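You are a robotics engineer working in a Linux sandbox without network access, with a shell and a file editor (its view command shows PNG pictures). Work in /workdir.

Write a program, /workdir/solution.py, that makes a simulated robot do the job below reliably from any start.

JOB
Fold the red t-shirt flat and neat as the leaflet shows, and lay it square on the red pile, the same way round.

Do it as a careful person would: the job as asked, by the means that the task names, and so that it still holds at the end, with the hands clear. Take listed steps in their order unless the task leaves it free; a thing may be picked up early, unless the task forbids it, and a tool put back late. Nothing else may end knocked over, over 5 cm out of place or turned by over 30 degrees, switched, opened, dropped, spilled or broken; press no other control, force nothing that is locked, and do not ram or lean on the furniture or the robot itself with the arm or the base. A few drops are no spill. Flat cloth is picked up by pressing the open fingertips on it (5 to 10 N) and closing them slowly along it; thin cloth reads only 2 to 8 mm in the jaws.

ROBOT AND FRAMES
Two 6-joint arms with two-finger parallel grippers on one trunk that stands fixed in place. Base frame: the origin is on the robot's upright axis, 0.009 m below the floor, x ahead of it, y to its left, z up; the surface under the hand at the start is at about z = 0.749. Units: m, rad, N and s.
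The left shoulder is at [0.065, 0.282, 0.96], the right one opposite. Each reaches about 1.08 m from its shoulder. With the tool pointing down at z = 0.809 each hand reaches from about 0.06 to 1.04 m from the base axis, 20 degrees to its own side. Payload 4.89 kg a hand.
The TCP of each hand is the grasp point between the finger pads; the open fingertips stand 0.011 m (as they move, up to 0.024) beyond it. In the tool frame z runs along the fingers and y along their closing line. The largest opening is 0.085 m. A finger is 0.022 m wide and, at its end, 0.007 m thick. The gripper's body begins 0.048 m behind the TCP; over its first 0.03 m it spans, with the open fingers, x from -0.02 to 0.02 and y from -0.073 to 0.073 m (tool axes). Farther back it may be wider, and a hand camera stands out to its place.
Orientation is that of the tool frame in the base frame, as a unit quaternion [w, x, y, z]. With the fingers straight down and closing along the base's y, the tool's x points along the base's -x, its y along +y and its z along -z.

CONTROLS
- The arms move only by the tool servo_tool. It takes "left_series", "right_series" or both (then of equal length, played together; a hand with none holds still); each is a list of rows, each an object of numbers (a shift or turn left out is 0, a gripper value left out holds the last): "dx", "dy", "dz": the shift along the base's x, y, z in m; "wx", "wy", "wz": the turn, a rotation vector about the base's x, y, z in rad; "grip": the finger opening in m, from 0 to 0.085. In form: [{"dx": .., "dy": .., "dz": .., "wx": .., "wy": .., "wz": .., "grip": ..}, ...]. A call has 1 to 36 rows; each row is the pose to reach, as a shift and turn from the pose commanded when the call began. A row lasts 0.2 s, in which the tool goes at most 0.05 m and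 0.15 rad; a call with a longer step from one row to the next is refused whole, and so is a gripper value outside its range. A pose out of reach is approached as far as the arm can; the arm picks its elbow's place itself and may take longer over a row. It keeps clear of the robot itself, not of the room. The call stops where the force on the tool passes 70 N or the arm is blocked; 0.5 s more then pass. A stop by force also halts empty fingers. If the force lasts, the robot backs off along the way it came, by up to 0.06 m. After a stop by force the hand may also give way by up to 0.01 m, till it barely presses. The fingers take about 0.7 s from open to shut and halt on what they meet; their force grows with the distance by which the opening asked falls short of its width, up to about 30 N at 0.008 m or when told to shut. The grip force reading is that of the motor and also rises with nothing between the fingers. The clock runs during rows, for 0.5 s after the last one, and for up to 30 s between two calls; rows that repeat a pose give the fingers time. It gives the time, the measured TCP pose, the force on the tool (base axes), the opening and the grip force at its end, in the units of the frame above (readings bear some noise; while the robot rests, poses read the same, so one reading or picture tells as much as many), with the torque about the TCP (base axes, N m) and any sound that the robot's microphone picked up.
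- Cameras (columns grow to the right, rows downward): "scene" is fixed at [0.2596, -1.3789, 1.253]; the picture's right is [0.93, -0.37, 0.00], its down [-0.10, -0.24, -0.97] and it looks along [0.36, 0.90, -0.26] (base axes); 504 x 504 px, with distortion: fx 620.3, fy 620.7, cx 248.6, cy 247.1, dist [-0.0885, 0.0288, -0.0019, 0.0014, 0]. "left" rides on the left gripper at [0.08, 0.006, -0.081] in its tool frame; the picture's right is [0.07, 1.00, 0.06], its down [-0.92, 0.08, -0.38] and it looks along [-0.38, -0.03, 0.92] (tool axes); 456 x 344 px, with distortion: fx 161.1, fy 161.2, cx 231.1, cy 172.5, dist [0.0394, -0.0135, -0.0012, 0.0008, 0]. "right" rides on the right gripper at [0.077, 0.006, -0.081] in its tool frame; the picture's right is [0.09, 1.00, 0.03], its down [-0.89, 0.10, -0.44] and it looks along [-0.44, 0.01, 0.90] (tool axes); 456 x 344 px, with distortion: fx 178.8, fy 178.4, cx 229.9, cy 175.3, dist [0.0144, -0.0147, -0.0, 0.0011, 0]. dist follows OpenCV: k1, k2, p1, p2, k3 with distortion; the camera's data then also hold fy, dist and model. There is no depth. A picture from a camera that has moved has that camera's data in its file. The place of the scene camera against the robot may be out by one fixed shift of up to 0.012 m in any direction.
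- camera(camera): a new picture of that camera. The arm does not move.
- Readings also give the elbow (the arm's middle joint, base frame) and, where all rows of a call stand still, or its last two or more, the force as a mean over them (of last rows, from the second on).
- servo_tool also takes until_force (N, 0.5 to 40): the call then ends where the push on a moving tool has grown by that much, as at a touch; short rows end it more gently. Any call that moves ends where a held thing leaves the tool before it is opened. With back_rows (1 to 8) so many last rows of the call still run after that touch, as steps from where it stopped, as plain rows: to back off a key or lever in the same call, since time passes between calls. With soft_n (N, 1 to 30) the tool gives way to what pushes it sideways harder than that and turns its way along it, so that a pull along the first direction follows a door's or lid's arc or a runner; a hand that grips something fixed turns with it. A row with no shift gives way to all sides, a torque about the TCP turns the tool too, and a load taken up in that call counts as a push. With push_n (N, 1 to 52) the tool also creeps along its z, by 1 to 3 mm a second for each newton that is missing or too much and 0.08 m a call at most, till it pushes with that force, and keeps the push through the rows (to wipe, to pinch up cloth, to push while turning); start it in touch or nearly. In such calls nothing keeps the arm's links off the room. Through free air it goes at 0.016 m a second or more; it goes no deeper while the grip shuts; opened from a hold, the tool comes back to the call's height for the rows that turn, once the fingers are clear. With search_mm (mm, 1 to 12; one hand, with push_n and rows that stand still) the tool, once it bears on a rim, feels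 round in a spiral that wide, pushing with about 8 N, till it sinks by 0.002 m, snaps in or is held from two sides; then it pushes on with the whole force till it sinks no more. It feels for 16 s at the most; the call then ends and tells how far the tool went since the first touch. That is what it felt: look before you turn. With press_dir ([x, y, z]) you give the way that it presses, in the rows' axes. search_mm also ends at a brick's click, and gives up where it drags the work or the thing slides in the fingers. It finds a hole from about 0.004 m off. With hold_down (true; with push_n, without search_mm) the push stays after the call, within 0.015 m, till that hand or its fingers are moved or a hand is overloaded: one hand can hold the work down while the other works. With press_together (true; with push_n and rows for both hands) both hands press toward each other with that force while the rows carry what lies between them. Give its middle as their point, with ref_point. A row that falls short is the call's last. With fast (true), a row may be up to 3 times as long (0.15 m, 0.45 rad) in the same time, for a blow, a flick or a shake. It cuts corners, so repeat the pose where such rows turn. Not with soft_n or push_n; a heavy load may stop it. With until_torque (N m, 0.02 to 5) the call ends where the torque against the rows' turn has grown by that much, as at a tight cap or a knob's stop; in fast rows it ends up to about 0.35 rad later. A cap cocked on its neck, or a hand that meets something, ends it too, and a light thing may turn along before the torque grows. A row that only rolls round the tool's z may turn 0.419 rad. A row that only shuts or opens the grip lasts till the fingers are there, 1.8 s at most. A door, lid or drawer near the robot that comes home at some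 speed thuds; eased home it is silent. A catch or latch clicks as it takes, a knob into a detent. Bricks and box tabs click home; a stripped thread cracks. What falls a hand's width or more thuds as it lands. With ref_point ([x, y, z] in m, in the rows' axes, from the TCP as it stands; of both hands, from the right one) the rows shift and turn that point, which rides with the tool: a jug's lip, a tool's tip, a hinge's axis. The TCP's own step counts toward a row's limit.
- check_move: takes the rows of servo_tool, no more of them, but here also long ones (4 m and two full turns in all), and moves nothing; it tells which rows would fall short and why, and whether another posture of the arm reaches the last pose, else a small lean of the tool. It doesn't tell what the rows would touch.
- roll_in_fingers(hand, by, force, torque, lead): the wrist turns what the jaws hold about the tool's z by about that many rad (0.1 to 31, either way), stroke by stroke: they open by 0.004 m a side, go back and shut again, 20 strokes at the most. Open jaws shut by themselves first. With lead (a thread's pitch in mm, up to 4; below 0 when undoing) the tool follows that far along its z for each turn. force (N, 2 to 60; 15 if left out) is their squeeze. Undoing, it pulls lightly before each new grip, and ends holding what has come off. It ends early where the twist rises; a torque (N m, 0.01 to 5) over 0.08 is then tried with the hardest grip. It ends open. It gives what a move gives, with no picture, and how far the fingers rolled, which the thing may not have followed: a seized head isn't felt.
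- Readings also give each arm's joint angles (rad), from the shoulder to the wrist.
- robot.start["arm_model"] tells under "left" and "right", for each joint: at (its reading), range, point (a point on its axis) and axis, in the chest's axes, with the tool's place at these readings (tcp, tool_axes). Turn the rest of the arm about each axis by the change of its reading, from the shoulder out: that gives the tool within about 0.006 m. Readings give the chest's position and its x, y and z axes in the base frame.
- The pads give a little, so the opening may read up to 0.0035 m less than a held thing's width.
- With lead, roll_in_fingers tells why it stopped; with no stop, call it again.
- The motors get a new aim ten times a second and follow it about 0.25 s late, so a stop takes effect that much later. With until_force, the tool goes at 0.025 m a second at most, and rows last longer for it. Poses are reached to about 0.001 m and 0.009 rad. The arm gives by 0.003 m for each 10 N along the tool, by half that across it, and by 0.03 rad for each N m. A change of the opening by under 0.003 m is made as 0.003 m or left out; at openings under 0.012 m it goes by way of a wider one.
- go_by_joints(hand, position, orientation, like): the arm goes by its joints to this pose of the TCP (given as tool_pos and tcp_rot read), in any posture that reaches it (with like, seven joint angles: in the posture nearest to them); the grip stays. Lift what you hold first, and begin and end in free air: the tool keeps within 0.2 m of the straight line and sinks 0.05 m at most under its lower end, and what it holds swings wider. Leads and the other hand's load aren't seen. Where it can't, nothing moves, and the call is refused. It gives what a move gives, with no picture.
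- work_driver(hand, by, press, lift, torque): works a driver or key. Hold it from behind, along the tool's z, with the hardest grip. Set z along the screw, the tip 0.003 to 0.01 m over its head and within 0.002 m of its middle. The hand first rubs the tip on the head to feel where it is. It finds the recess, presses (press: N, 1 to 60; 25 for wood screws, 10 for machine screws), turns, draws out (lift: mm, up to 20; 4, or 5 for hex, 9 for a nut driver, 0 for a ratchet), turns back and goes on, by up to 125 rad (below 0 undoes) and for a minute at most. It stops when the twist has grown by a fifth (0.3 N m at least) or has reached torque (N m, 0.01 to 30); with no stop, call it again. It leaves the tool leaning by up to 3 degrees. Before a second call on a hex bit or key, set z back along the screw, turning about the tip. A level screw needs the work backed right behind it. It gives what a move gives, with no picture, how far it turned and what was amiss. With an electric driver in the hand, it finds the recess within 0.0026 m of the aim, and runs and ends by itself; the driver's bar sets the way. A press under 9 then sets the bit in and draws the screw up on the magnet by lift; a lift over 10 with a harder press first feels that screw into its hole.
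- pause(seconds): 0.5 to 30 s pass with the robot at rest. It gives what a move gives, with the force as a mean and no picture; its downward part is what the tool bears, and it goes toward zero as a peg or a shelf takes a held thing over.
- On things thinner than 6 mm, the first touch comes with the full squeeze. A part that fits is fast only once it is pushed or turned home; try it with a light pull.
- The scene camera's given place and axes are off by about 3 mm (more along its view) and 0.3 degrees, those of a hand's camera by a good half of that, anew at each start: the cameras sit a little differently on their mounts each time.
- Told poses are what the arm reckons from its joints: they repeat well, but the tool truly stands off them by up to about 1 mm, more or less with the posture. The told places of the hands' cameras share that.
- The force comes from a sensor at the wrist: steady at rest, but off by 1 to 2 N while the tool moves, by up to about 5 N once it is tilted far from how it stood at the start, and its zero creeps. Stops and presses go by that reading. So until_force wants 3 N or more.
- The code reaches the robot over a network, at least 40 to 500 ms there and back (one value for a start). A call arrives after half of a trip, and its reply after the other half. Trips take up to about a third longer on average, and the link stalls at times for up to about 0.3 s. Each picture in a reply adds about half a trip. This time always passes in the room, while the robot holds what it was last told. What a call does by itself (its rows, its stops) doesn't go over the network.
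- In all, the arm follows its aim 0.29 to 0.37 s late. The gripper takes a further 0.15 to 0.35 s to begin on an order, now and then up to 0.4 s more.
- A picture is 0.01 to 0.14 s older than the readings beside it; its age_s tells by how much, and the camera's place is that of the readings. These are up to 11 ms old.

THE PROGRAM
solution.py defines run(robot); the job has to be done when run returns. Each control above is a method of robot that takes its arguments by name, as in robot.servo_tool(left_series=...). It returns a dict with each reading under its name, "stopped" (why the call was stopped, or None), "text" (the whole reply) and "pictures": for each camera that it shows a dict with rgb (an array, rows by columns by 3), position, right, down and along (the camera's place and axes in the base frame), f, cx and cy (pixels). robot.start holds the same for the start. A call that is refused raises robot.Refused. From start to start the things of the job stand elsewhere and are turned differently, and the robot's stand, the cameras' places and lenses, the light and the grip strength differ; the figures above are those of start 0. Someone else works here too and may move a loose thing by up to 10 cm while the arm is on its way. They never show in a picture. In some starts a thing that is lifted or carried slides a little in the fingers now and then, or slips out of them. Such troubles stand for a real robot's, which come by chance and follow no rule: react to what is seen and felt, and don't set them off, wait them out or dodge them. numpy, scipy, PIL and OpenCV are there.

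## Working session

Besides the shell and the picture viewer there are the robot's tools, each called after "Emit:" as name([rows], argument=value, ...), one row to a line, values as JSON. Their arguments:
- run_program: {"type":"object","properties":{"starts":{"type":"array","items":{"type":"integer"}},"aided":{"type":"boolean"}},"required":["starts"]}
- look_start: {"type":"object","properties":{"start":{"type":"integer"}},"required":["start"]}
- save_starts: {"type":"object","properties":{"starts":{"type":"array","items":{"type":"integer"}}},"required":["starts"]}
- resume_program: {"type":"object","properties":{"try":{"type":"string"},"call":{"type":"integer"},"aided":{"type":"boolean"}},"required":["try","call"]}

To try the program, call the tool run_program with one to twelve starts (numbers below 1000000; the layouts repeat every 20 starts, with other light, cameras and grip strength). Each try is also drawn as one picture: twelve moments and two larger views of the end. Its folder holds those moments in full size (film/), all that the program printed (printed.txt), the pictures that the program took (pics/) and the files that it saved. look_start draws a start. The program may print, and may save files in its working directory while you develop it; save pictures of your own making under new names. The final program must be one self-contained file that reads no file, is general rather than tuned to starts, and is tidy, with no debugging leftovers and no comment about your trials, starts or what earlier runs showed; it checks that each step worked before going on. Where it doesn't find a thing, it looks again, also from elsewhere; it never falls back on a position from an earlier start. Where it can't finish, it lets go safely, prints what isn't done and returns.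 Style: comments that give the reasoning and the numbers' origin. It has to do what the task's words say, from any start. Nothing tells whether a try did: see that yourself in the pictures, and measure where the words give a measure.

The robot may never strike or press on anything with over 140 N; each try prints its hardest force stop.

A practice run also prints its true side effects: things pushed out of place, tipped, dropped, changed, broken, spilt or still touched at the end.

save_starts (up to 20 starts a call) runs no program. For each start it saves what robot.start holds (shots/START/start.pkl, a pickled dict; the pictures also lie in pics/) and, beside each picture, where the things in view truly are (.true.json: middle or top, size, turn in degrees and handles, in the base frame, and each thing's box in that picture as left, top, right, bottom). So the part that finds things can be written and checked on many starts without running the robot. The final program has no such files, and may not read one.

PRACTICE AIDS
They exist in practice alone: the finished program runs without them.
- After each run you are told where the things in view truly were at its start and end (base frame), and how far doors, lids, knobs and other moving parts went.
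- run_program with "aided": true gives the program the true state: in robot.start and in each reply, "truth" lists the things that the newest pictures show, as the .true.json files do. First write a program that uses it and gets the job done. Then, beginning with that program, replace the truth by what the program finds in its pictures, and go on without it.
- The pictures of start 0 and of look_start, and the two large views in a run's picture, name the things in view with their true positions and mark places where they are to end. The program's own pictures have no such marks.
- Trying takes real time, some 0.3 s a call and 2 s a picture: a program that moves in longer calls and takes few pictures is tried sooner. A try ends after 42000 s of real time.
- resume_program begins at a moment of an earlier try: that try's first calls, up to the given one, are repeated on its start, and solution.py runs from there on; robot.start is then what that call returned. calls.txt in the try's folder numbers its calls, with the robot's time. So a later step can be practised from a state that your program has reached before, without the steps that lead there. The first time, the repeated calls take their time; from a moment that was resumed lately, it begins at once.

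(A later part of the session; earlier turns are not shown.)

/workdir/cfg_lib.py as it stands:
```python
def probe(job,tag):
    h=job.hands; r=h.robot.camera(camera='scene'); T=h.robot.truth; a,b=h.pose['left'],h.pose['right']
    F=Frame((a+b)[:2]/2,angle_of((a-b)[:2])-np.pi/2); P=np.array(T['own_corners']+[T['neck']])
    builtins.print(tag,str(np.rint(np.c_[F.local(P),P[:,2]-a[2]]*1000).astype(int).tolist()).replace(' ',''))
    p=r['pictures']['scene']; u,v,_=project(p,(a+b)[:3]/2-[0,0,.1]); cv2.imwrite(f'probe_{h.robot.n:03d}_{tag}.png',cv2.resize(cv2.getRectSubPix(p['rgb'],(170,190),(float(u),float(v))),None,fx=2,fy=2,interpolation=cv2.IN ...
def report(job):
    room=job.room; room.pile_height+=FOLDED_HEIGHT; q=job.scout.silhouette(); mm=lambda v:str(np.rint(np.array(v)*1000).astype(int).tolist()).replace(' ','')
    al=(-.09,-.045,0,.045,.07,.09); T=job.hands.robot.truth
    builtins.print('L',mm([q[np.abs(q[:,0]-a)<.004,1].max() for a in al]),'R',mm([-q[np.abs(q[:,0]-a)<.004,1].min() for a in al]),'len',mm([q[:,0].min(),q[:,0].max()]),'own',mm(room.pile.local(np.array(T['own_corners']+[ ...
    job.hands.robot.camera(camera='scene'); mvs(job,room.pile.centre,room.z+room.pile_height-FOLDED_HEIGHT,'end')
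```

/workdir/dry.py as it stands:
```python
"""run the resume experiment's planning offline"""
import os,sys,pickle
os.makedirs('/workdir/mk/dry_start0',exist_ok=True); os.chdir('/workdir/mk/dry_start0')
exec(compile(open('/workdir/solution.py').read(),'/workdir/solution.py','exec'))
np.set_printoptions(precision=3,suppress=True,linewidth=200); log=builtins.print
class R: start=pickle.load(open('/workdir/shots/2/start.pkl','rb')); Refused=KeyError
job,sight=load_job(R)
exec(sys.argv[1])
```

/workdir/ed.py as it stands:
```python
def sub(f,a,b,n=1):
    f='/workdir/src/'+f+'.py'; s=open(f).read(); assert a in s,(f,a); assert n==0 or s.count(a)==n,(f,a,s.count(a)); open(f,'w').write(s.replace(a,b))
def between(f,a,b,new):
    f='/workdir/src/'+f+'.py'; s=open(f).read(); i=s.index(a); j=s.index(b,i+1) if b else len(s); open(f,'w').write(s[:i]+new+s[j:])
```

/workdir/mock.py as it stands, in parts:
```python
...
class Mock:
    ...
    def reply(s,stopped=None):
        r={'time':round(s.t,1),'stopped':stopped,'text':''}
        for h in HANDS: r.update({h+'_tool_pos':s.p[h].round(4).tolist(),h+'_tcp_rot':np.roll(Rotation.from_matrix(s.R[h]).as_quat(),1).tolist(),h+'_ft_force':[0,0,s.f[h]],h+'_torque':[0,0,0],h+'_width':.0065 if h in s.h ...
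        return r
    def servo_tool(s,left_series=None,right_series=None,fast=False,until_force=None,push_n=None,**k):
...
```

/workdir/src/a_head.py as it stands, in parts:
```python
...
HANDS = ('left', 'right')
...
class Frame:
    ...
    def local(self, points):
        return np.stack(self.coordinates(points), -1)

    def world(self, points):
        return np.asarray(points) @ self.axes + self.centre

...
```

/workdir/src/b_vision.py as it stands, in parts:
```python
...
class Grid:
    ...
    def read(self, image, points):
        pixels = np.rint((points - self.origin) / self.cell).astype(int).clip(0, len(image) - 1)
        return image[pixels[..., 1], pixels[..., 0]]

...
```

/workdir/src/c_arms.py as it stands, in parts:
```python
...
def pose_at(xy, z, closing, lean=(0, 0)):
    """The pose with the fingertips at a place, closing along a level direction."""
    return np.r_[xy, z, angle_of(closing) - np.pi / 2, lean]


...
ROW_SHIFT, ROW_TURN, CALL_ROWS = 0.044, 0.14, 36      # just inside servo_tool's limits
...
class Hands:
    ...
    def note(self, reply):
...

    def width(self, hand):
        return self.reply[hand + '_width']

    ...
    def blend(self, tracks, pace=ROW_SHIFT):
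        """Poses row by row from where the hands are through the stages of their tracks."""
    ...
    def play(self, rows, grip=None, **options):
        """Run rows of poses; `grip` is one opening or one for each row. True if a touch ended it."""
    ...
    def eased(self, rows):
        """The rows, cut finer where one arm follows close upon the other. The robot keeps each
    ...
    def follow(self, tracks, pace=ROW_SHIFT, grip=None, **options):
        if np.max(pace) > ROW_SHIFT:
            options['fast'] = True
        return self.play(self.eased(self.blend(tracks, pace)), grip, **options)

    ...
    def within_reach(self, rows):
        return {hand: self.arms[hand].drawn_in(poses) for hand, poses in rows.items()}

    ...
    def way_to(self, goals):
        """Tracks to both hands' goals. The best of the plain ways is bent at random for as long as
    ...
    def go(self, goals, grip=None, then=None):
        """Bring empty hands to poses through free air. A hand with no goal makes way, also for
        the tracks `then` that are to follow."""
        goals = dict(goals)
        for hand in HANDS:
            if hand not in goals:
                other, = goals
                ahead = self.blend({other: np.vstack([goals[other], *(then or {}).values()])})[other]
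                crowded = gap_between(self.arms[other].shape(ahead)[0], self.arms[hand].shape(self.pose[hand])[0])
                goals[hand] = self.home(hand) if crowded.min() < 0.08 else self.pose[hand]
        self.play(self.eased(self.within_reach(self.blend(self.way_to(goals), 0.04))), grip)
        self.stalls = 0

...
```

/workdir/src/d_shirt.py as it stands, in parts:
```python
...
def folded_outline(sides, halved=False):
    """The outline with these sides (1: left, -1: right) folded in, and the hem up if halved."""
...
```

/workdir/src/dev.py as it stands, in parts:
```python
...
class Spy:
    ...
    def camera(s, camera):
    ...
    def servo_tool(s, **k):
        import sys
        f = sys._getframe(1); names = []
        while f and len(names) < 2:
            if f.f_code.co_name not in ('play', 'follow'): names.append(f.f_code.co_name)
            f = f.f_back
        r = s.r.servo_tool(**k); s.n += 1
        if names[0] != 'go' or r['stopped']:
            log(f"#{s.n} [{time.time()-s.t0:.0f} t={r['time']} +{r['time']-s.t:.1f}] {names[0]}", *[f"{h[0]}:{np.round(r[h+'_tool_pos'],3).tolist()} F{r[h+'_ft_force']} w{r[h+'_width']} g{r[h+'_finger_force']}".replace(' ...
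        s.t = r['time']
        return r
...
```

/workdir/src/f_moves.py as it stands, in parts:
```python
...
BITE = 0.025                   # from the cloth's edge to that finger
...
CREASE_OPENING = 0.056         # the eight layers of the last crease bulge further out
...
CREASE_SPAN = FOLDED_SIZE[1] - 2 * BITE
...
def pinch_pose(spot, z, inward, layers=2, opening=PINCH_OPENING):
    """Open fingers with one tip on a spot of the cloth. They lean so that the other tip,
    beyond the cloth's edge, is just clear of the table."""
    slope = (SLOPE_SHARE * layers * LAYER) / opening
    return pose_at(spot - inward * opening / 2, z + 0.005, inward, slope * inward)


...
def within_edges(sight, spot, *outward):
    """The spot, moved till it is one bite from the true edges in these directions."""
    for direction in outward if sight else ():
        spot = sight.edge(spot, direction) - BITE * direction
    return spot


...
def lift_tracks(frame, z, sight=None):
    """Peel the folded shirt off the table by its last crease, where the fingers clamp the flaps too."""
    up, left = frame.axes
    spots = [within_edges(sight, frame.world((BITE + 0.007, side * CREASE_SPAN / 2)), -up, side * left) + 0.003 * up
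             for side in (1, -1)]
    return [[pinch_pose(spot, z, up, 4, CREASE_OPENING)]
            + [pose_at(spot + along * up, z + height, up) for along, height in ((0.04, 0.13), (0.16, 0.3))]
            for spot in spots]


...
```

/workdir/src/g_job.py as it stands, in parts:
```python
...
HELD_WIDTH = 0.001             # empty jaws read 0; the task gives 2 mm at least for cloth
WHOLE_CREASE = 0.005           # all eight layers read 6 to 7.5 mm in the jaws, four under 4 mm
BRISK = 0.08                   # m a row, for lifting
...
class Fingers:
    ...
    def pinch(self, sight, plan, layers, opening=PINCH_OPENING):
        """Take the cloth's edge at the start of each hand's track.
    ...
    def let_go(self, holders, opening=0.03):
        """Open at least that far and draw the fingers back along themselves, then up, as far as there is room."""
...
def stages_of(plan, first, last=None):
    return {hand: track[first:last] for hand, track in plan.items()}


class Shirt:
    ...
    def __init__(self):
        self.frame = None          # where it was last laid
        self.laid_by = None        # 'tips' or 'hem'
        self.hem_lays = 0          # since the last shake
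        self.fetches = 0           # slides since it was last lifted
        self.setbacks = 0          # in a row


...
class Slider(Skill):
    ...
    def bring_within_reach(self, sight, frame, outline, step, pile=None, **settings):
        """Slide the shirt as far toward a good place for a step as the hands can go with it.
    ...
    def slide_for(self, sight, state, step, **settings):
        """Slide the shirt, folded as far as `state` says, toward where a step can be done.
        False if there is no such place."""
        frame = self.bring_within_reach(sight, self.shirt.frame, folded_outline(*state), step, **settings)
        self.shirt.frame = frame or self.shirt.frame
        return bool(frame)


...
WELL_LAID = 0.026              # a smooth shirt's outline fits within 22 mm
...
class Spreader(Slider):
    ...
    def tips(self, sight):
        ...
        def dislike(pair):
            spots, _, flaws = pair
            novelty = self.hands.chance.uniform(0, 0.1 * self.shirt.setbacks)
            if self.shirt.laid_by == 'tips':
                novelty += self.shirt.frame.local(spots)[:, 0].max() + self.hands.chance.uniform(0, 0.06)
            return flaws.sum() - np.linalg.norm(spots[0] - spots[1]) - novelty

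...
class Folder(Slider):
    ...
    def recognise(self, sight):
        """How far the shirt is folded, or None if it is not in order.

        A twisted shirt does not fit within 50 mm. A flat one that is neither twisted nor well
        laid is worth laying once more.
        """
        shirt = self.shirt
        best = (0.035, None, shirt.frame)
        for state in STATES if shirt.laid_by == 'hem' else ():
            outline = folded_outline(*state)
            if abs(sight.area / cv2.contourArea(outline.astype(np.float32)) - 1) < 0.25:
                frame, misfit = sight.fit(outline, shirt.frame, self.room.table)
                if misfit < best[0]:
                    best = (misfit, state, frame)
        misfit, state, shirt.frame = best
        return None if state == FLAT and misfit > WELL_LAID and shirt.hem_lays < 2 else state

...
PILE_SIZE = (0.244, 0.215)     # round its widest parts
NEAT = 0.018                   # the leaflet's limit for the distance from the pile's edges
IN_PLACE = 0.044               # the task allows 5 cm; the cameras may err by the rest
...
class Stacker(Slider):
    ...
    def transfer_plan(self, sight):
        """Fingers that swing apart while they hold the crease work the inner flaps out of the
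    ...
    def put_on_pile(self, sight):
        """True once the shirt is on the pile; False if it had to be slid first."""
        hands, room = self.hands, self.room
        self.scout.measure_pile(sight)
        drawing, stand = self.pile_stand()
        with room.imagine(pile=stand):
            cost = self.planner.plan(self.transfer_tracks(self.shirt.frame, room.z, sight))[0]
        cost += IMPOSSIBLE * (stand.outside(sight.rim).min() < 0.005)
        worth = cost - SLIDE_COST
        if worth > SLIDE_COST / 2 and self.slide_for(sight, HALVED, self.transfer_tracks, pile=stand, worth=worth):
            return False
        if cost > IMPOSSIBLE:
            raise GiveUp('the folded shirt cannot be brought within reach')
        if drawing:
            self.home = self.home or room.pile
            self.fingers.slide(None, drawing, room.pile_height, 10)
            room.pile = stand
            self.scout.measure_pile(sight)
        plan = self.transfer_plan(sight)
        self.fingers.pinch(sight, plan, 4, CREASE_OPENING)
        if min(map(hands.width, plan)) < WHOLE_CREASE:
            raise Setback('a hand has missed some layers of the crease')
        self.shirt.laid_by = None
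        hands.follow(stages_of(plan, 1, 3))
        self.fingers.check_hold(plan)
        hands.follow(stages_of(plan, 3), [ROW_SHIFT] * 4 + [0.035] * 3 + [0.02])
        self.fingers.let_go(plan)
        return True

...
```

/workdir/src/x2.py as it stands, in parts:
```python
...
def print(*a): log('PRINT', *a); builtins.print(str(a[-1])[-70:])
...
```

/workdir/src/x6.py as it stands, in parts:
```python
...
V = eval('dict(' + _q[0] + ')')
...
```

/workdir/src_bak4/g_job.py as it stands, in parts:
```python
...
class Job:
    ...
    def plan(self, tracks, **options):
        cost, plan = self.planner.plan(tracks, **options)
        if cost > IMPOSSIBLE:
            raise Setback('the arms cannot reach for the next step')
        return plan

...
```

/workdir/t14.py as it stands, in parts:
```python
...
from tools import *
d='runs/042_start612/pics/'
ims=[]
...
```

View /workdir/v/a.png

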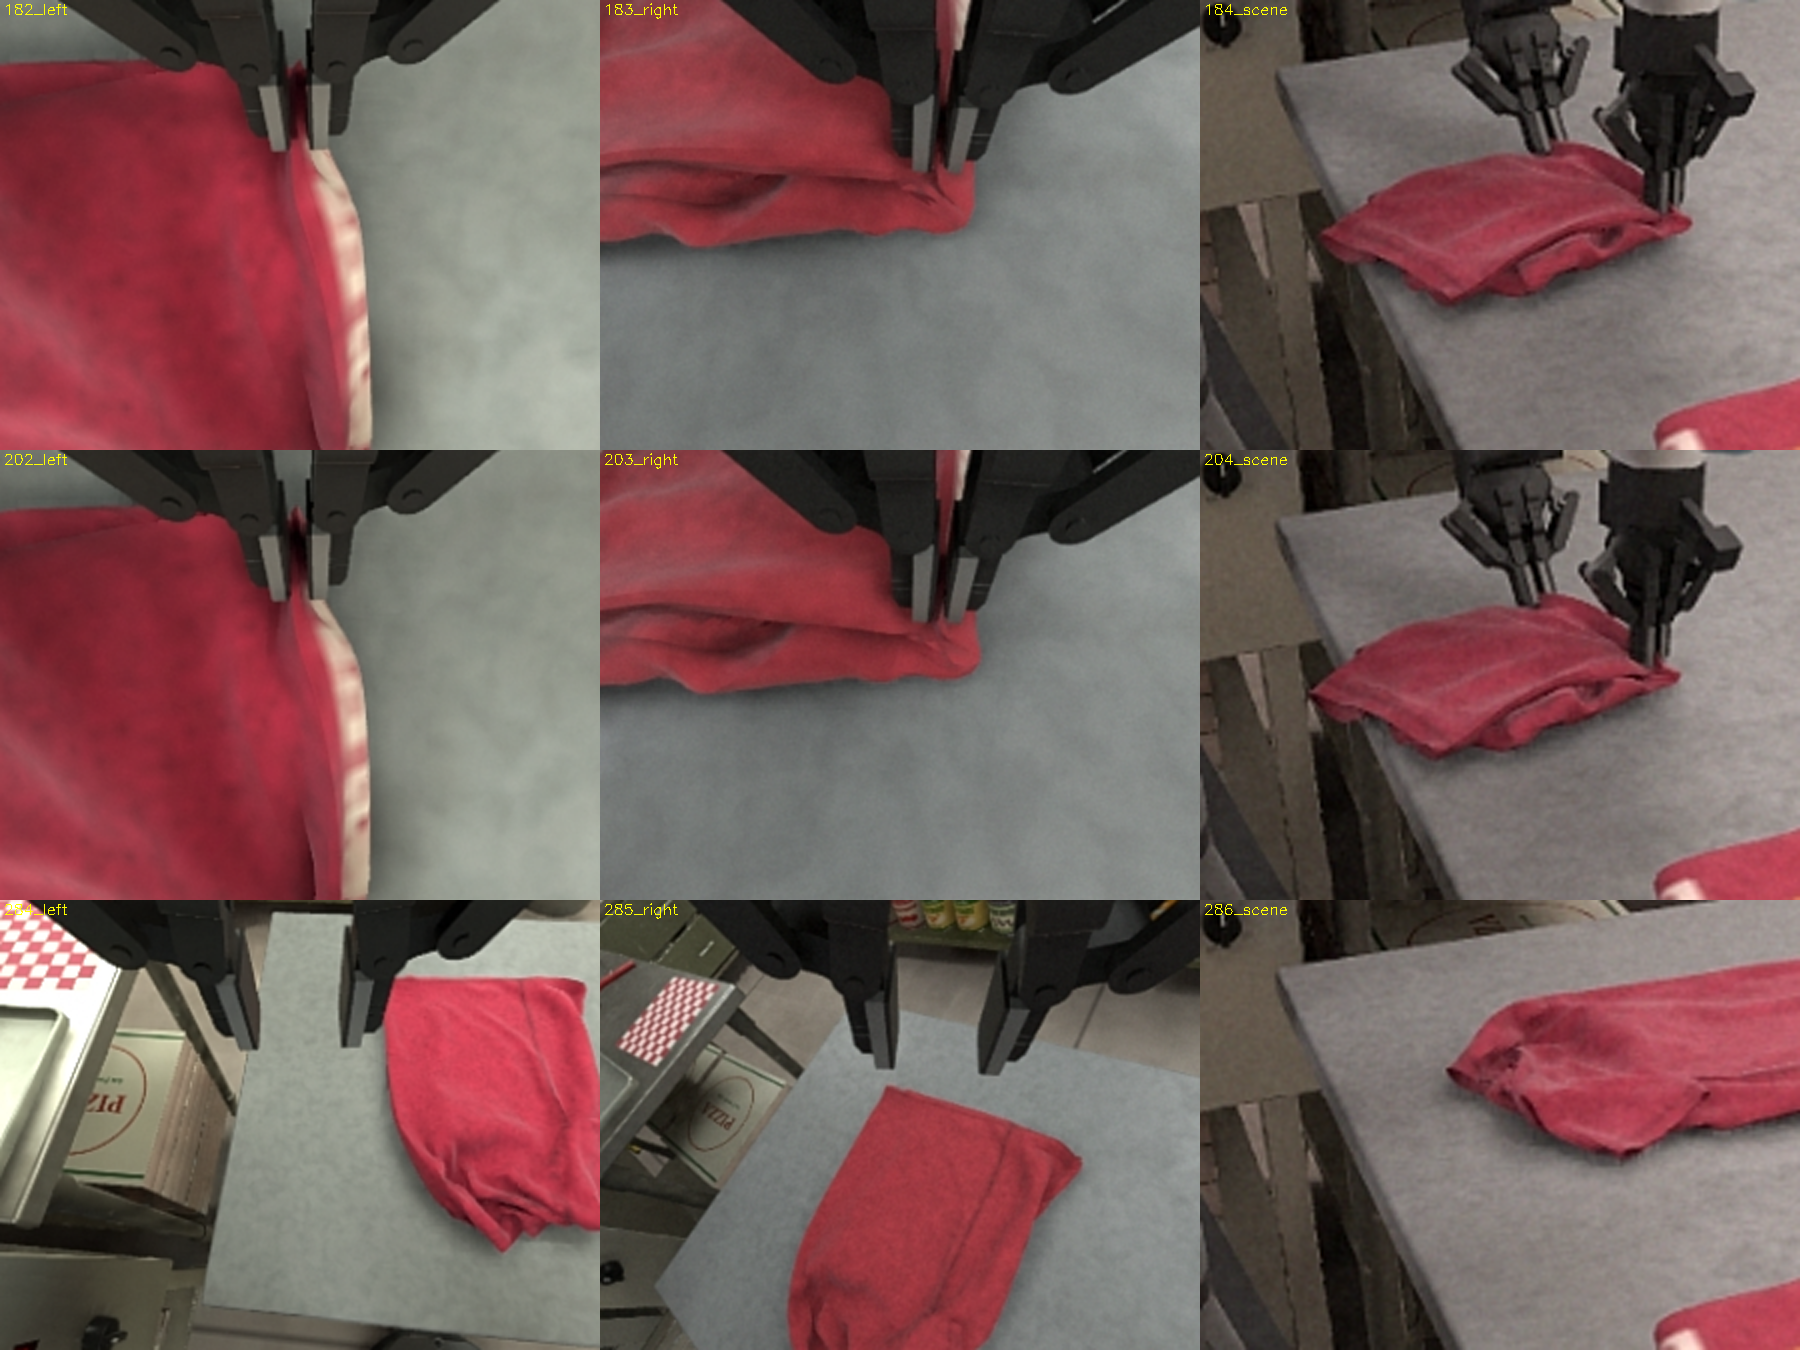

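```bash
cd /workdir && cat > e.py <<'EOF'
from ed import *
sub('c_arms', "self.play(self.eased(self.within_reach(self.blend(self.way_to(goals), 0.04))), grip)", "self.follow(self.within_reach(self.blend(self.way_to(goals), 0.04)), grip=grip)")
sub('g_job', "novelty += self.shirt.frame.local(spots)[:, 0].max() + ", "novelty += 2 * self.shirt.frame.local(spots)[:, 0].max() + ")
sub('g_job', "NEAT = 0.018                   # the leaflet's limit for the distance from the pile's edges", "NEAT = 0.015                   # the task's limit for what sticks out")
sub('g_job', '''        frame = self.bring_within_reach(sight, self.shirt.frame, folded_outline(*state), step, **settings)
''', '''        self.shirt.slides += 1
        frame = self.bring_within_reach(sight, self.shirt.frame, folded_outline(*state), step, **settings)
''')
s=open('src/g_job.py').read().replace('self.fetches = 0           # slides since','self.slides = 0            # since').replace('fetches','slides'); open('src/g_job.py','w').write(s)
sub('g_job', '''        laid is worth laying once more.
''', '''        laid is worth laying once more, unless it had to be slid: it would be again.
''')
sub('g_job', "misfit > WELL_LAID and shirt.hem_lays < 2 else state", "misfit > WELL_LAID and shirt.hem_lays < 2 and not shirt.slides else state")
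EOF
python3 e.py; cat > cfg.py <<'EOF'
SRC='runs/042_start612'; PICS=(101,103,105); FRAME=(0.576,-0.003,191)
exec(open('/workdir/cfg_lib.py').read())
def lift_tracks(frame, z, sight=None):
    up, left = frame.axes
    spots = [within_edges(sight, frame.world((BITE + 0.007, side * CREASE_SPAN / 2)), -up, side * left) + (0.003+.001*V.get('bite',0)) * up - side*left*.001*inw
             for side,inw in zip((1, -1),V.get('inw',(0,0)))]
    return [[pinch_pose(spot, z, up, V.get('layers',4), CREASE_OPENING)]
            + [pose_at(spot + along * up, z + height, up) for along, height in ((0.04, 0.13), (0.16, 0.3))]
            for spot in spots]
def experiment(job, sight):
    hands=job.hands; job.folder.recognise(sight); plan=job.stacker.transfer_plan(sight); builtins.print(V,{h:t[0].round(3) for h,t in plan.items()})
    if 'DRY' in os.environ: return
    job.scout.still_there=lambda *a:True
    job.fingers.pinch(sight, plan, 4, CREASE_OPENING); builtins.print([(hands.width(h),hands.reply[h+'_finger_force'],round(hands.pose[h][2]-job.room.z,4)) for h in HANDS])
    for c in HANDS: hands.robot.camera(camera=c)
    if min(map(hands.width,HANDS))<.005: return
    hands.follow(stages_of(plan,1,3)); probe(job,'hang'); builtins.print([hands.width(h) for h in HANDS])
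    hands.follow(stages_of(plan, 3), [ROW_SHIFT] * 4 + [0.035] * 3 + [0.02]); builtins.print([hands.width(h) for h in HANDS])
    job.fingers.let_go(plan); report(job)
EOF
printf 'inw=(9,0)\nlayers=6\ninw=(9,0),layers=6\n\n' > queue.txt; ./build.sh dev.py x2.py x6.py && DRY=1 python3 dry.py 'experiment(job,sight)'
```

```text
fit [0.236 0.207] 0.022 [ 0.576 -0.003] 191.5
toe 4.4 [[0, 15, 15, 15, 15, 15, 15, 15, 15, 26, 11], [31, 46, 57, 57, 46, 46, 46, 58, 49, 46, 48]]
{'inw': (9, 0)} {'right': array([ 0.586, -0.077,  0.736,  1.772, -0.108, -0.021]), 'left': array([ 0.555,  0.068,  0.736,  1.772,  0.009, -0.559])}
```

Emit:
resume_program(try="042_start612", call=107, aided=true)

```text
start 612: the program ran to its end; ended at 328 s after 9 calls; force stops 0; side effects: cs shirt is still touched; picture: runs/043_start612/film.png
truly, at the start (base frame, m): red t-shirt middle [0.638, -0.065, 0.761], its own corners (two of the hem, then the upper outer ends) [[0.559, -0.046, 0.732], [0.627, -0.093, 0.735], [0.627, -0.15, 0.732], [0.58, 0.023, 0.732]], the middle of its top edge [0.737, -0.087, 0.74], 18% lying open; folded red t-shirt middle [0.46, -0.551, 0.783], turned -99.0 degrees; folded red t-shirt middle [0.461, -0.559, 0.762], turned -98.0 degrees; shirt leaflet middle [0.797, -0.592, 0.863], turned -89.0 degrees; folded red t-shirt middle [0.467, -0.556, 0.741], turned -100.0 degrees
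truly, at the end (base frame, m): red t-shirt middle [0.47, -0.029, 0.741], its own corners (two of the hem, then the upper outer ends) [[0.335, -0.045, 0.734], [0.349, -0.067, 0.732], [0.475, -0.024, 0.748], [0.491, -0.034, 0.741]], the middle of its top edge [0.366, -0.048, 0.732], 27% lying open
{'inw': (9, 0)} {'right': array([ 0.586, -0.077,  0.736,  1.772, -0.108, -0.021]), 'left': array([ 0.555,  0.068,  0.736,  1.772,  0.009, -0.559])}
[(0.0075, 15.3, np.float64(0.0115)), (0.0041, 24.3, np.float64(0.0097))]
```

Emit:
resume_program(try="042_start612", call=107, aided=true)

```text
start 612: the program ran to its end; ended at 360 s after 27 calls; force stops 0; side effects: none; picture: runs/044_start612/film.png
truly, at the start (base frame, m): red t-shirt middle [0.638, -0.065, 0.761], its own corners (two of the hem, then the upper outer ends) [[0.559, -0.046, 0.732], [0.627, -0.093, 0.735], [0.627, -0.15, 0.732], [0.58, 0.023, 0.732]], the middle of its top edge [0.737, -0.087, 0.74], 18% lying open; folded red t-shirt middle [0.46, -0.551, 0.783], turned -99.0 degrees; folded red t-shirt middle [0.461, -0.559, 0.762], turned -98.0 degrees; shirt leaflet middle [0.797, -0.592, 0.863], turned -89.0 degrees; folded red t-shirt middle [0.467, -0.556, 0.741], turned -100.0 degrees
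truly, at the end (base frame, m): red t-shirt middle [0.454, -0.552, 0.807], its own corners (two of the hem, then the upper outer ends) [[0.594, -0.539, 0.806], [0.563, -0.643, 0.803], [0.465, -0.564, 0.803], [0.461, -0.567, 0.809]], the middle of its top edge [0.573, -0.548, 0.811], 29% lying open; folded red t-shirt middle [0.46, -0.551, 0.783], turned -99.0 degrees; folded red t-shirt middle [0.461, -0.559, 0.762], turned -98.0 degrees; folded red t-shirt middle [0.467, -0.556, 0.741], turned -100.0 degrees; shirt leaflet middle [0.797, -0.592, 0.863], turned -89.0 degrees
{'layers': 6} {'right': array([ 0.588, -0.086,  0.736,  1.772, -0.162, -0.031]), 'left': array([ 0.555,  0.068,  0.736,  1.772, -0.045, -0.57 ])}
[(0.0084, 12.4, np.float64(0.0113)), (0.0072, 18.0, np.float64(0.0098))]
hang [[-2,24,-226],[12,-46,-216],[7,-1,-100],[14,-15,-88],[40,9,-211]]
[0.0075, 0.0064]
[0.0081, 0.0064]
L [103,110,114,117,117,114] R [103,107,109,111,113,113] len [-119,131] own [[130,33],[117,-74],[7,-12],[4,-16],[111,21]] top 43
```

```bash
cd /workdir; grep -h 'press\|pinch' runs/04[34]_start612/log.txt | cut -c1-200
```

```text
#2 [23 t=320.9 +1.8] press l:[0.555 0.081 0.761] F[0.1 1.4 1.4] w0.056 g0.2 r:[0.59 -0.077 0.759] F[0.3 -0.1 3.2] w0.0568 g0.3 
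#3 [46 t=322.3 +1.4] press l:[0.554 0.082 0.758] F[-0.1 1.1 2.6] w0.0563 g0.0 r:[0.59 -0.077 0.757] F[0.3 -0.3 5.1] w0.0571 g1.5 
#4 [75 t=323.7 +1.4] press l:[0.554 0.081 0.757] F[0.0 0.9 5.7] w0.0563 g0.6 r:[0.589 -0.077 0.757] F[0.0 -0.5 6.1] w0.0571 g1.5 
#5 [152 t=327.3 +3.6] pinch l:[0.527 0.076 0.762] F[0.6 1.6 8.5] w0.0075 g15.3 r:[0.563 -0.082 0.764] F[2.1 1.3 9.1] w0.0041 g24.3 
#2 [18 t=321.3 +1.8] press l:[0.555 0.082 0.759] F[-0.2 1.1 1.6] w0.056 g0.2 r:[0.593 -0.085 0.756] F[0.2 -0.7 2.7] w0.0568 g0.7 
#3 [39 t=322.7 +1.4] press l:[0.555 0.082 0.758] F[-0.7 1.5 6.0] w0.0563 g0.3 r:[0.593 -0.085 0.756] F[0.2 0.4 4.4] w0.0571 g0.8 
#4 [94 t=325.6 +2.9] pinch l:[0.529 0.078 0.762] F[1.8 1.9 7.1] w0.0084 g12.4 r:[0.567 -0.09 0.764] F[2.0 1.4 8.1] w0.0072 g18.0 
```

```bash
cd /workdir && printf 'layers=9\nlayers=12\n\n' > queue.txt
```

```text
(no output)
```

Emit:
resume_program(try="042_start612", call=107, aided=true)

```text
start 612: the program ran to its end; ended at 361 s after 27 calls; force stops 0; side effects: none; picture: runs/045_start612/film.png
truly, at the start (base frame, m): red t-shirt middle [0.638, -0.065, 0.761], its own corners (two of the hem, then the upper outer ends) [[0.559, -0.046, 0.732], [0.627, -0.093, 0.735], [0.627, -0.15, 0.732], [0.58, 0.023, 0.732]], the middle of its top edge [0.737, -0.087, 0.74], 18% lying open; folded red t-shirt middle [0.46, -0.551, 0.783], turned -99.0 degrees; folded red t-shirt middle [0.461, -0.559, 0.762], turned -98.0 degrees; shirt leaflet middle [0.797, -0.592, 0.863], turned -89.0 degrees; folded red t-shirt middle [0.467, -0.556, 0.741], turned -100.0 degrees
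truly, at the end (base frame, m): red t-shirt middle [0.452, -0.55, 0.807], its own corners (two of the hem, then the upper outer ends) [[0.589, -0.53, 0.795], [0.563, -0.625, 0.802], [0.463, -0.554, 0.802], [0.463, -0.568, 0.803]], the middle of its top edge [0.57, -0.554, 0.803], 28% lying open; folded red t-shirt middle [0.46, -0.551, 0.783], turned -99.0 degrees; folded red t-shirt middle [0.461, -0.559, 0.762], turned -98.0 degrees; folded red t-shirt middle [0.467, -0.556, 0.741], turned -100.0 degrees; shirt leaflet middle [0.797, -0.592, 0.863], turned -89.0 degrees
{'layers': 9} {'right': array([ 0.588, -0.086,  0.736,  1.772, -0.243, -0.046]), 'left': array([ 0.555,  0.068,  0.736,  1.772, -0.126, -0.586])}
[(0.0075, 21.9, np.float64(0.0116)), (0.0075, 21.2, np.float64(0.0101))]
hang [[-9,27,-226],[-2,-35,-213],[-5,-3,-93],[6,-18,-88],[32,8,-211]]
[0.0072, 0.0067]
[0.0072, 0.0064]
L [103,107,112,115,114,110] R [102,106,109,107,108,107] len [-120,119] own [[124,42],[114,-56],[4,-3],[6,-17],[109,15]] top 41
```

Emit:
resume_program(try="042_start612", call=107, aided=true)

```text
start 612: the program ran to its end; ended at 364 s after 27 calls; force stops 0; side effects: none; picture: runs/046_start612/film.png
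truly, at the start (base frame, m): red t-shirt middle [0.638, -0.065, 0.761], its own corners (two of the hem, then the upper outer ends) [[0.559, -0.046, 0.732], [0.627, -0.093, 0.735], [0.627, -0.15, 0.732], [0.58, 0.023, 0.732]], the middle of its top edge [0.737, -0.087, 0.74], 18% lying open; folded red t-shirt middle [0.46, -0.551, 0.783], turned -99.0 degrees; folded red t-shirt middle [0.461, -0.559, 0.762], turned -98.0 degrees; shirt leaflet middle [0.797, -0.592, 0.863], turned -89.0 degrees; folded red t-shirt middle [0.467, -0.556, 0.741], turned -100.0 degrees
truly, at the end (base frame, m): red t-shirt middle [0.452, -0.551, 0.806], its own corners (two of the hem, then the upper outer ends) [[0.592, -0.524, 0.794], [0.565, -0.635, 0.801], [0.457, -0.557, 0.804], [0.462, -0.566, 0.807]], the middle of its top edge [0.571, -0.552, 0.801], 28% lying open; folded red t-shirt middle [0.457, -0.551, 0.783], turned -98.0 degrees; folded red t-shirt middle [0.459, -0.558, 0.762], turned -97.0 degrees; folded red t-shirt middle [0.465, -0.555, 0.741], turned -100.0 degrees; shirt leaflet middle [0.797, -0.592, 0.863], turned -89.0 degrees
{'layers': 12} {'right': array([ 0.588, -0.086,  0.736,  1.772, -0.324, -0.062]), 'left': array([ 0.555,  0.068,  0.736,  1.772, -0.207, -0.603])}
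[(0.0072, 21.7, np.float64(0.0144)), (0.0072, 21.1, np.float64(0.0108))]
hang [[-18,35,-226],[1,-37,-216],[-4,-3,-94],[5,-18,-87],[31,7,-212]]
[0.0067, 0.0064]
[0.0067, 0.0055]
L [103,107,112,117,120,117] R [103,106,108,107,110,109] len [-121,120] own [[126,48],[118,-66],[-2,-7],[5,-15],[110,17]] top 39
```

```bash
cd /workdir; grep -h 'toe\|press\|pinch\|experi\|let_go' runs/04[56]_start612/log.txt | cut -c1-200; grep -h ' pinch ' runs/04[0-2]*/log.txt | grep -o 'w0[0-9.]* g[0-9.]*' | awk '{g=substr($2,2)+0; if (g<12) print}' | sort | uniq -c; grep -h ' pinch ' runs/04[0-2]*/log.txt | wc -l
```

```text
toe 4.0 [[0, 15, 15, 15, 15, 15, 15, 15, 15, 26, 11], [31, 46, 57, 57, 46, 46, 46, 58, 49, 46, 48]]
#2 [19 t=320.5 +1.8] press l:[0.557 0.081 0.76] F[-0.9 1.4 3.7] w0.056 g0.0 r:[0.594 -0.085 0.758] F[0.0 0.0 1.8] w0.0568 g0.2 
#3 [40 t=321.9 +1.4] press l:[0.558 0.081 0.76] F[-0.4 1.2 5.4] w0.0563 g0.1 r:[0.595 -0.085 0.757] F[0.3 0.3 4.8] w0.0571 g1.3 
#4 [91 t=324.7 +2.8] pinch l:[0.532 0.078 0.762] F[1.4 0.9 5.9] w0.0075 g21.9 r:[0.569 -0.09 0.764] F[2.0 1.3 7.1] w0.0075 g21.2 
#7 [138 t=327.5 +2.8] experiment l:[0.366 0.05 1.042] F[0.0 1.5 -0.5] w0.0072 g21.2 r:[0.403 -0.131 1.05] F[-0.8 2.7 -0.5] w0.0067 g19.5 
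#9 [254 t=334.3 +6.8] experiment l:[0.385 -0.439 0.828] F[2.4 1.4 4.9] w0.0072 g21.2 r:[0.359 -0.618 0.834] F[1.3 2.2 2.2] w0.0064 g18.1 
#10 [308 t=337.4 +3.1] let_go l:[0.385 -0.405 0.934] F[-0.5 1.8 0.8] w0.0299 g0.0 r:[0.362 -0.627 0.956] F[-0.2 1.4 -0.4] w0.0304 g0.0 
toe 4.0 [[0, 15, 15, 15, 15, 15, 15, 15, 15, 26, 11], [31, 46, 57, 57, 46, 46, 46, 58, 49, 46, 48]]
#2 [15 t=323.2 +1.8] press l:[0.56 0.082 0.762] F[-0.6 1.0 3.7] w0.056 g0.0 r:[0.596 -0.084 0.76] F[0.2 0.0 0.3] w0.0568 g0.4 
#3 [29 t=324.6 +1.4] press l:[0.56 0.082 0.762] F[0.4 -0.4 5.7] w0.056 g0.5 r:[0.597 -0.084 0.759] F[2.0 0.7 5.8] w0.0577 g1.6 
#4 [77 t=328.2 +3.6] pinch l:[0.532 0.079 0.764] F[0.0 1.0 3.5] w0.0072 g21.7 r:[0.571 -0.089 0.764] F[1.6 0.5 5.7] w0.0072 g21.1 
#7 [124 t=331.2 +3.0] experiment l:[0.368 0.051 1.042] F[0.5 1.1 -0.2] w0.0067 g20.7 r:[0.404 -0.13 1.051] F[-0.1 2.6 -0.9] w0.0064 g19.2 
#9 [260 t=338.0 +6.8] experiment l:[0.385 -0.439 0.828] F[1.7 1.2 4.4] w0.0067 g20.4 r:[0.359 -0.619 0.834] F[0.7 2.3 1.6] w0.0055 g18.2 
#10 [333 t=340.9 +2.9] let_go l:[0.385 -0.405 0.935] F[-0.1 1.8 0.4] w0.0296 g0.1 r:[0.362 -0.628 0.956] F[0.0 1.5 0.0] w0.0296 g0.1 
      1 w0.0019 g10.9
      1 w0.002 g10.6
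      1 w0.0021 g8.6
      1 w0.0023 g11.1
      1 w0.0023 g11.6
      1 w0.0023 g6.3
      1 w0.0024 g10.1
      1 w0.0025 g10.6
      1 w0.0026 g11.5
      1 w0.0027 g10.3
      1 w0.0027 g10.6
      1 w0.0027 g11.1
      1 w0.0027 g11.4
      1 w0.0027 g11.7
      1 w0.0027 g6.9
      1 w0.0027 g7.2
      1 w0.0027 g8.3
      1 w0.0027 g8.7
      2 w0.0027 g9.4
      1 w0.0027 g9.8
      1 w0.0028 g11.2
      1 w0.0028 g11.3
      1 w0.0028 g11.6
      1 w0.0028 g11.7
      1 w0.0028 g11.8
      1 w0.0028 g3.8
      1 w0.0028 g5.9
      1 w0.0028 g7.3
      1 w0.0028 g7.8
      1 w0.0028 g8.2
      1 w0.0028 g8.4
      1 w0.0028 g8.6
      1 w0.0028 g8.7
      1 w0.0028 g8.8
      1 w0.0028 g8.9
      1 w0.0028 g9.0
      1 w0.0028 g9.5
      1 w0.0029 g10.7
      1 w0.0029 g10.9
      1 w0.0029 g11.0
      1 w0.0029 g11.2
      1 w0.0029 g11.5
      1 w0.0029 g11.6
      1 w0.0029 g6.5
      1 w0.0029 g8.5
      1 w0.0029 g8.9
      1 w0.0029 g9.1
      1 w0.0029 g9.5
      1 w0.0029 g9.8
      2 w0.0029 g9.9
      1 w0.003 g4.0
      1 w0.003 g5.2
      1 w0.003 g8.5
      1 w0.003 g9.8
      1 w0.0031 g10.8
      1 w0.0031 g11.0
      2 w0.0031 g11.7
      2 w0.0031 g4.9
      1 w0.0031 g5.0
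      1 w0.0031 g5.7
      1 w0.0031 g6.8
      1 w0.0031 g8.1
      1 w0.0031 g8.7
      1 w0.0031 g8.8
      1 w0.0031 g9.3
      1 w0.0031 g9.7
      1 w0.0032 g10.1
      1 w0.0032 g10.3
      1 w0.0032 g10.4
      1 w0.0032 g10.5
      1 w0.0032 g10.6
      1 w0.0032 g10.8
      1 w0.0032 g10.9
      3 w0.0032 g11.0
      3 w0.0032 g11.3
      3 w0.0032 g11.5
      1 w0.0032 g3.8
      1 w0.0032 g4.4
      1 w0.0032 g4.6
      1 w0.0032 g5.1
      1 w0.0032 g5.2
      1 w0.0032 g5.5
      1 w0.0032 g5.7
      1 w0.0032 g5.9
      1 w0.0032 g6.0
      1 w0.0032 g6.1
      2 w0.0032 g6.3
      1 w0.0032 g6.4
      1 w0.0032 g6.6
      1 w0.0032 g6.8
      1 w0.0032 g6.9
      1 w0.0032 g7.0
      2 w0.0032 g7.3
      1 w0.0032 g7.4
      1 w0.0032 g7.7
      3 w0.0032 g7.9
      2 w0.0032 g8.0
      1 w0.0032 g8.3
      2 w0.0032 g8.5
      1 w0.0032 g8.6
      1 w0.0032 g8.7
      1 w0.0032 g8.9
      1 w0.0032 g9.2
      1 w0.0032 g9.9
      1 w0.0033 g5.5
      1 w0.0033 g6.0
      1 w0.0034 g11.5
      1 w0.0034 g4.7
      1 w0.0034 g5.0
      1 w0.0034 g5.4
      1 w0.0034 g6.3
      1 w0.0034 g6.5
      1 w0.0034 g6.7
      1 w0.0034 g7.6
      1 w0.0035 g10.6
      1 w0.0035 g4.1
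      1 w0.0035 g6.0
      1 w0.0035 g6.6
      1 w0.0035 g6.8
      1 w0.0035 g7.6
      1 w0.0035 g7.9
      1 w0.0035 g8.2
      1 w0.0035 g8.3
      1 w0.0035 g8.6
      1 w0.0035 g9.3
      1 w0.0035 g9.7
      2 w0.0036 g10.4
      1 w0.0036 g10.6
      1 w0.0036 g10.8
      1 w0.0036 g11.9
      1 w0.0036 g4.0
      1 w0.0036 g4.3
      1 w0.0036 g4.5
      1 w0.0036 g4.6
      1 w0.0036 g4.8
      1 w0.0036 g5.1
      1 w0.0036 g5.2
      2 w0.0036 g5.4
      1 w0.0036 g5.8
      2 w0.0036 g6.8
      1 w0.0036 g7.4
      1 w0.0036 g8.0
      1 w0.0036 g8.1
      1 w0.0036 g8.6
      1 w0.0036 g9.1
      1 w0.0036 g9.3
      1 w0.0038 g8.8
      1 w0.0038 g9.0
      1 w0.0039 g11.5
      1 w0.0039 g8.7
      1 w0.004 g10.0
      1 w0.004 g10.2
      1 w0.004 g10.3
      1 w0.004 g10.7
      1 w0.004 g3.3
      1 w0.004 g3.5
      1 w0.004 g4.2
      1 w0.004 g5.3
      1 w0.004 g6.5
      1 w0.004 g7.1
      1 w0.004 g7.9
      1 w0.004 g8.0
      1 w0.004 g8.6
      1 w0.004 g9.1
      1 w0.004 g9.8
      1 w0.0042 g4.8
      1 w0.0042 g7.9
      1 w0.0042 g9.0
      1 w0.0043 g6.0
      1 w0.0043 g7.8
      1 w0.0043 g9.4
      1 w0.0044 g10.5
      1 w0.0044 g10.7
      1 w0.0044 g6.7
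      1 w0.0044 g7.1
      1 w0.0044 g8.0
      1 w0.0044 g9.7
      1 w0.0046 g6.7
      1 w0.0046 g7.7
      1 w0.0048 g3.9
      1 w0.0048 g7.5
      1 w0.0049 g6.1
      1 w0.0049 g7.2
      1 w0.0056 g4.5
      1 w0.0057 g5.2
      1 w0.0064 g6.0
      1 w0.0068 g3.4
      1 w0.0072 g8.9
      1 w0.008 g10.7
260
```

```bash
cd /workdir && cat > e.py <<'EOF'
from ed import *
sub('f_moves', "pinch_pose(spot, z, up, 4, CREASE_OPENING)", "pinch_pose(spot, z, up, 8, CREASE_OPENING)")
sub('g_job', '''        self.fingers.pinch(sight, plan, 4, CREASE_OPENING)
        if min(''', '''        self.fingers.pinch(sight, plan, 4, CREASE_OPENING)      # eight loose layers press down to four
        hands.settle()
        if min(''')
sub('c_arms', '''    def width(self, hand):
''', '''    def settle(self):
        """Fresh readings, after the half second that the fingers take for their last millimetres."""
        self.note(self.robot.pause(seconds=0.5))

    def width(self, hand):
''')
sub('g_job', "all eight layers read 6 to 7.5 mm in the jaws, four under 4 mm", "all eight layers read 6 to 8 mm in the jaws, four about 4 mm")
EOF
python3 e.py; sed -n 14,33p mock.py | cut -c1-200; cat stands.py | cut -c1-220
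```

```text
    if k not in SEEN: SEEN.add(k); builtins.print(*a,*k[1:])
class Mock:
    class Refused(Exception): pass
    def __init__(s):
        s.start=S0; s.p={h:np.array(S0[h+'_tool_pos']) for h in HANDS}; s.R={h:Rotation.from_quat(np.roll(S0[h+'_tcp_rot'],-1)).as_matrix() for h in HANDS}
        s.w={h:.085 for h in HANDS}; s.f={h:0 for h in HANDS}; s.t=0; s.awake=0; s.hold={}; s.arms={h:Arm(h,S0) for h in HANDS}; s.yaw={h:0 for h in HANDS}
        g=lattice(np.arange(-.3,.3,.003),np.arange(-.3,.3,.003)).reshape(-1,2); poly=OUTLINE[::4].astype('f4')
        s.M=g[[cv2.pointPolygonTest(poly,tuple(q),False)>0 for q in g]]
        v=TOP-s.M[:,0]; s.pr=(v>.103)&(np.abs(s.M[:,1])<(0.2-v)*.44)|(np.abs(v-.235)<.014)&(np.abs(s.M[:,1])<.063); s.up=np.ones(len(s.M),bool); s.lay=np.zeros(len(s.M))
        s.X=Frame(R['heap'][0],R['heap'][1]-np.pi/2).world(s.M*[.3,.42]); s.heap=True; s.up[:]=False
        s.table=Frame(*R['table'],TABLE_SIZE); s.pile=Frame(*R['pile'],(.228,.205)); s.z=R['z']
    def tip(s,h): return s.p[h]+.024*s.R[h][:,2]
    def floor(s,h):
        t=s.tip(h); Rm=np.abs(s.R[h][2]); b=s.z+.06*(s.pile.outside(t)<-.02); on=np.linalg.norm(s.X-t[:2],axis=1).min()<.02
        return b+max(.006*on-Rm[1]*s.w[h]/2,Rm[1]*(s.w[h]/2+.007))+.011*Rm[0]-tip_rise(s.w[h])
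    def reply(s,stopped=None):
        r={'time':round(s.t,1),'stopped':stopped,'text':''}
        for h in HANDS: r.update({h+'_tool_pos':s.p[h].round(4).tolist(),h+'_tcp_rot':np.roll(Rotation.from_matrix(s.R[h]).as_quat(),1).tolist(),h+'_ft_force':[0,0,s.f[h]],h+'_torque':[0,0,0],h+'_widt
        return r
    def servo_tool(s,left_series=None,right_series=None,fast=False,until_force=None,push_n=None,**k):
import json,glob,sys,os,numpy as np
rows=[]
for s in sorted(map(int,os.listdir('/workdir/shots'))):
    T={}
    for f in glob.glob(f'/workdir/shots/{s}/pics/*.true.json'):
        d=json.load(open(f)); d=d if isinstance(d,list) else d.get('things',d)
        for t in d:
            if 'shirt' in t['name']: T[t['name']]=t
    h=T.get('red t-shirt'); p=T.get('folded red t-shirt')
    rows.append((s,h and h['centre'][:2],p and p['centre'][:2],p and p['yaw']))
print(len(rows))
for r in rows:
    if not r[1] or r[1][0]>float(sys.argv[1]): print(r[0]%20,r)
print(np.histogram([r[1][0] for r in rows if r[1]],np.arange(.45,1.06,.05)))
```

```bash
cd /workdir && python3 - <<'EOF'
s=open('mock.py').read()
s=s.replace("    def servo_tool(s,left_series","    def pause(s,seconds): return s.reply()\n    def servo_tool(s,left_series",1); open('mock.py','w').write(s)
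EOF
python3 stands.py 0.78 | sort -n | cut -c1-100; python3 - <<'EOF'
import os,json,glob,collections
S=sorted(map(int,os.listdir('/workdir/shots')))
print(len(S))
for lay in (15,7,1,18,19):
    c=collections.defaultdict(list)
    for s in S:
        if s%20!=lay: continue
        T={}
        for f in glob.glob(f'/workdir/shots/{s}/pics/*.true.json'):
            d=json.load(open(f)); d=d if isinstance(d,list) else d.get('things',d)
            for t in d:
                if t['name']=='red t-shirt': T=t
        c[tuple(round(x,2) for x in T['centre'][:2]) if T else None].append(s)
    print(lay,dict(c))
EOF
```

```text
(array([ 0,  5, 33, 47, 58,  6,  0,  2,  5,  7,  6,  1]), array([0.45, 0.5 , 0.55, 0.6 , 0.65, 0.7 ,
       1.  , 1.05]))
1 (201, [0.964, 0.011], None, None)
1 (241, [0.964, 0.011], None, None)
1 (501, [0.964, 0.011], None, None)
3 (223, [0.813, -0.036], [0.779, -0.507], -80.0)
3 (303, [0.813, -0.036], None, None)
7 (207, [0.917, -0.137], [0.606, -0.501], -115.0)
7 (227, [0.911, -0.066], [0.6, -0.43], -115.0)
7 (247, [1.04, 0.087], [0.729, -0.277], -115.0)
7 (27, [0.853, -0.213], [0.542, -0.577], -115.0)
7 (307, [0.911, -0.066], [0.6, -0.43], -115.0)
7 (507, [0.853, -0.213], [0.542, -0.577], -115.0)
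7 (527, [0.853, -0.213], [0.542, -0.577], -115.0)
7 (547, [0.853, -0.213], [0.542, -0.577], -115.0)
7 (7, [0.853, -0.213], [0.542, -0.577], -115.0)
18 (18, [0.912, -0.069], [0.482, -0.322], -143.0)
18 (238, [0.919, -0.062], None, None)
18 (258, [0.919, -0.062], None, None)
18 (38, [0.919, -0.062], [0.794, -0.546], -98.0)
19 (19, [0.982, 0.034], [0.893, -0.518], -76.0)
19 (219, [0.982, 0.033], None, None)
19 (319, [0.982, 0.033], None, None)
170
170
15 {(0.64, 0.01): [15, 215, 235, 255, 315, 515, 535, 555]}
7 {(0.85, -0.21): [7, 27, 507, 527, 547], (0.92, -0.14): [207], (0.91, -0.07): [227, 307], (1.04, 0.09): [247]}
1 {(0.69, -0.06): [1, 221, 301, 521, 541], (0.96, 0.01): [201, 241, 501]}
18 {(0.91, -0.07): [18], (0.92, -0.06): [38, 238, 258], (0.62, -0.05): [218, 318, 518, 538], (0.72, -0.06): [558]}
19 {(0.98, 0.03): [19, 219, 319], (0.67, -0.04): [39, 239, 259, 519, 539, 559, 1019]}
```

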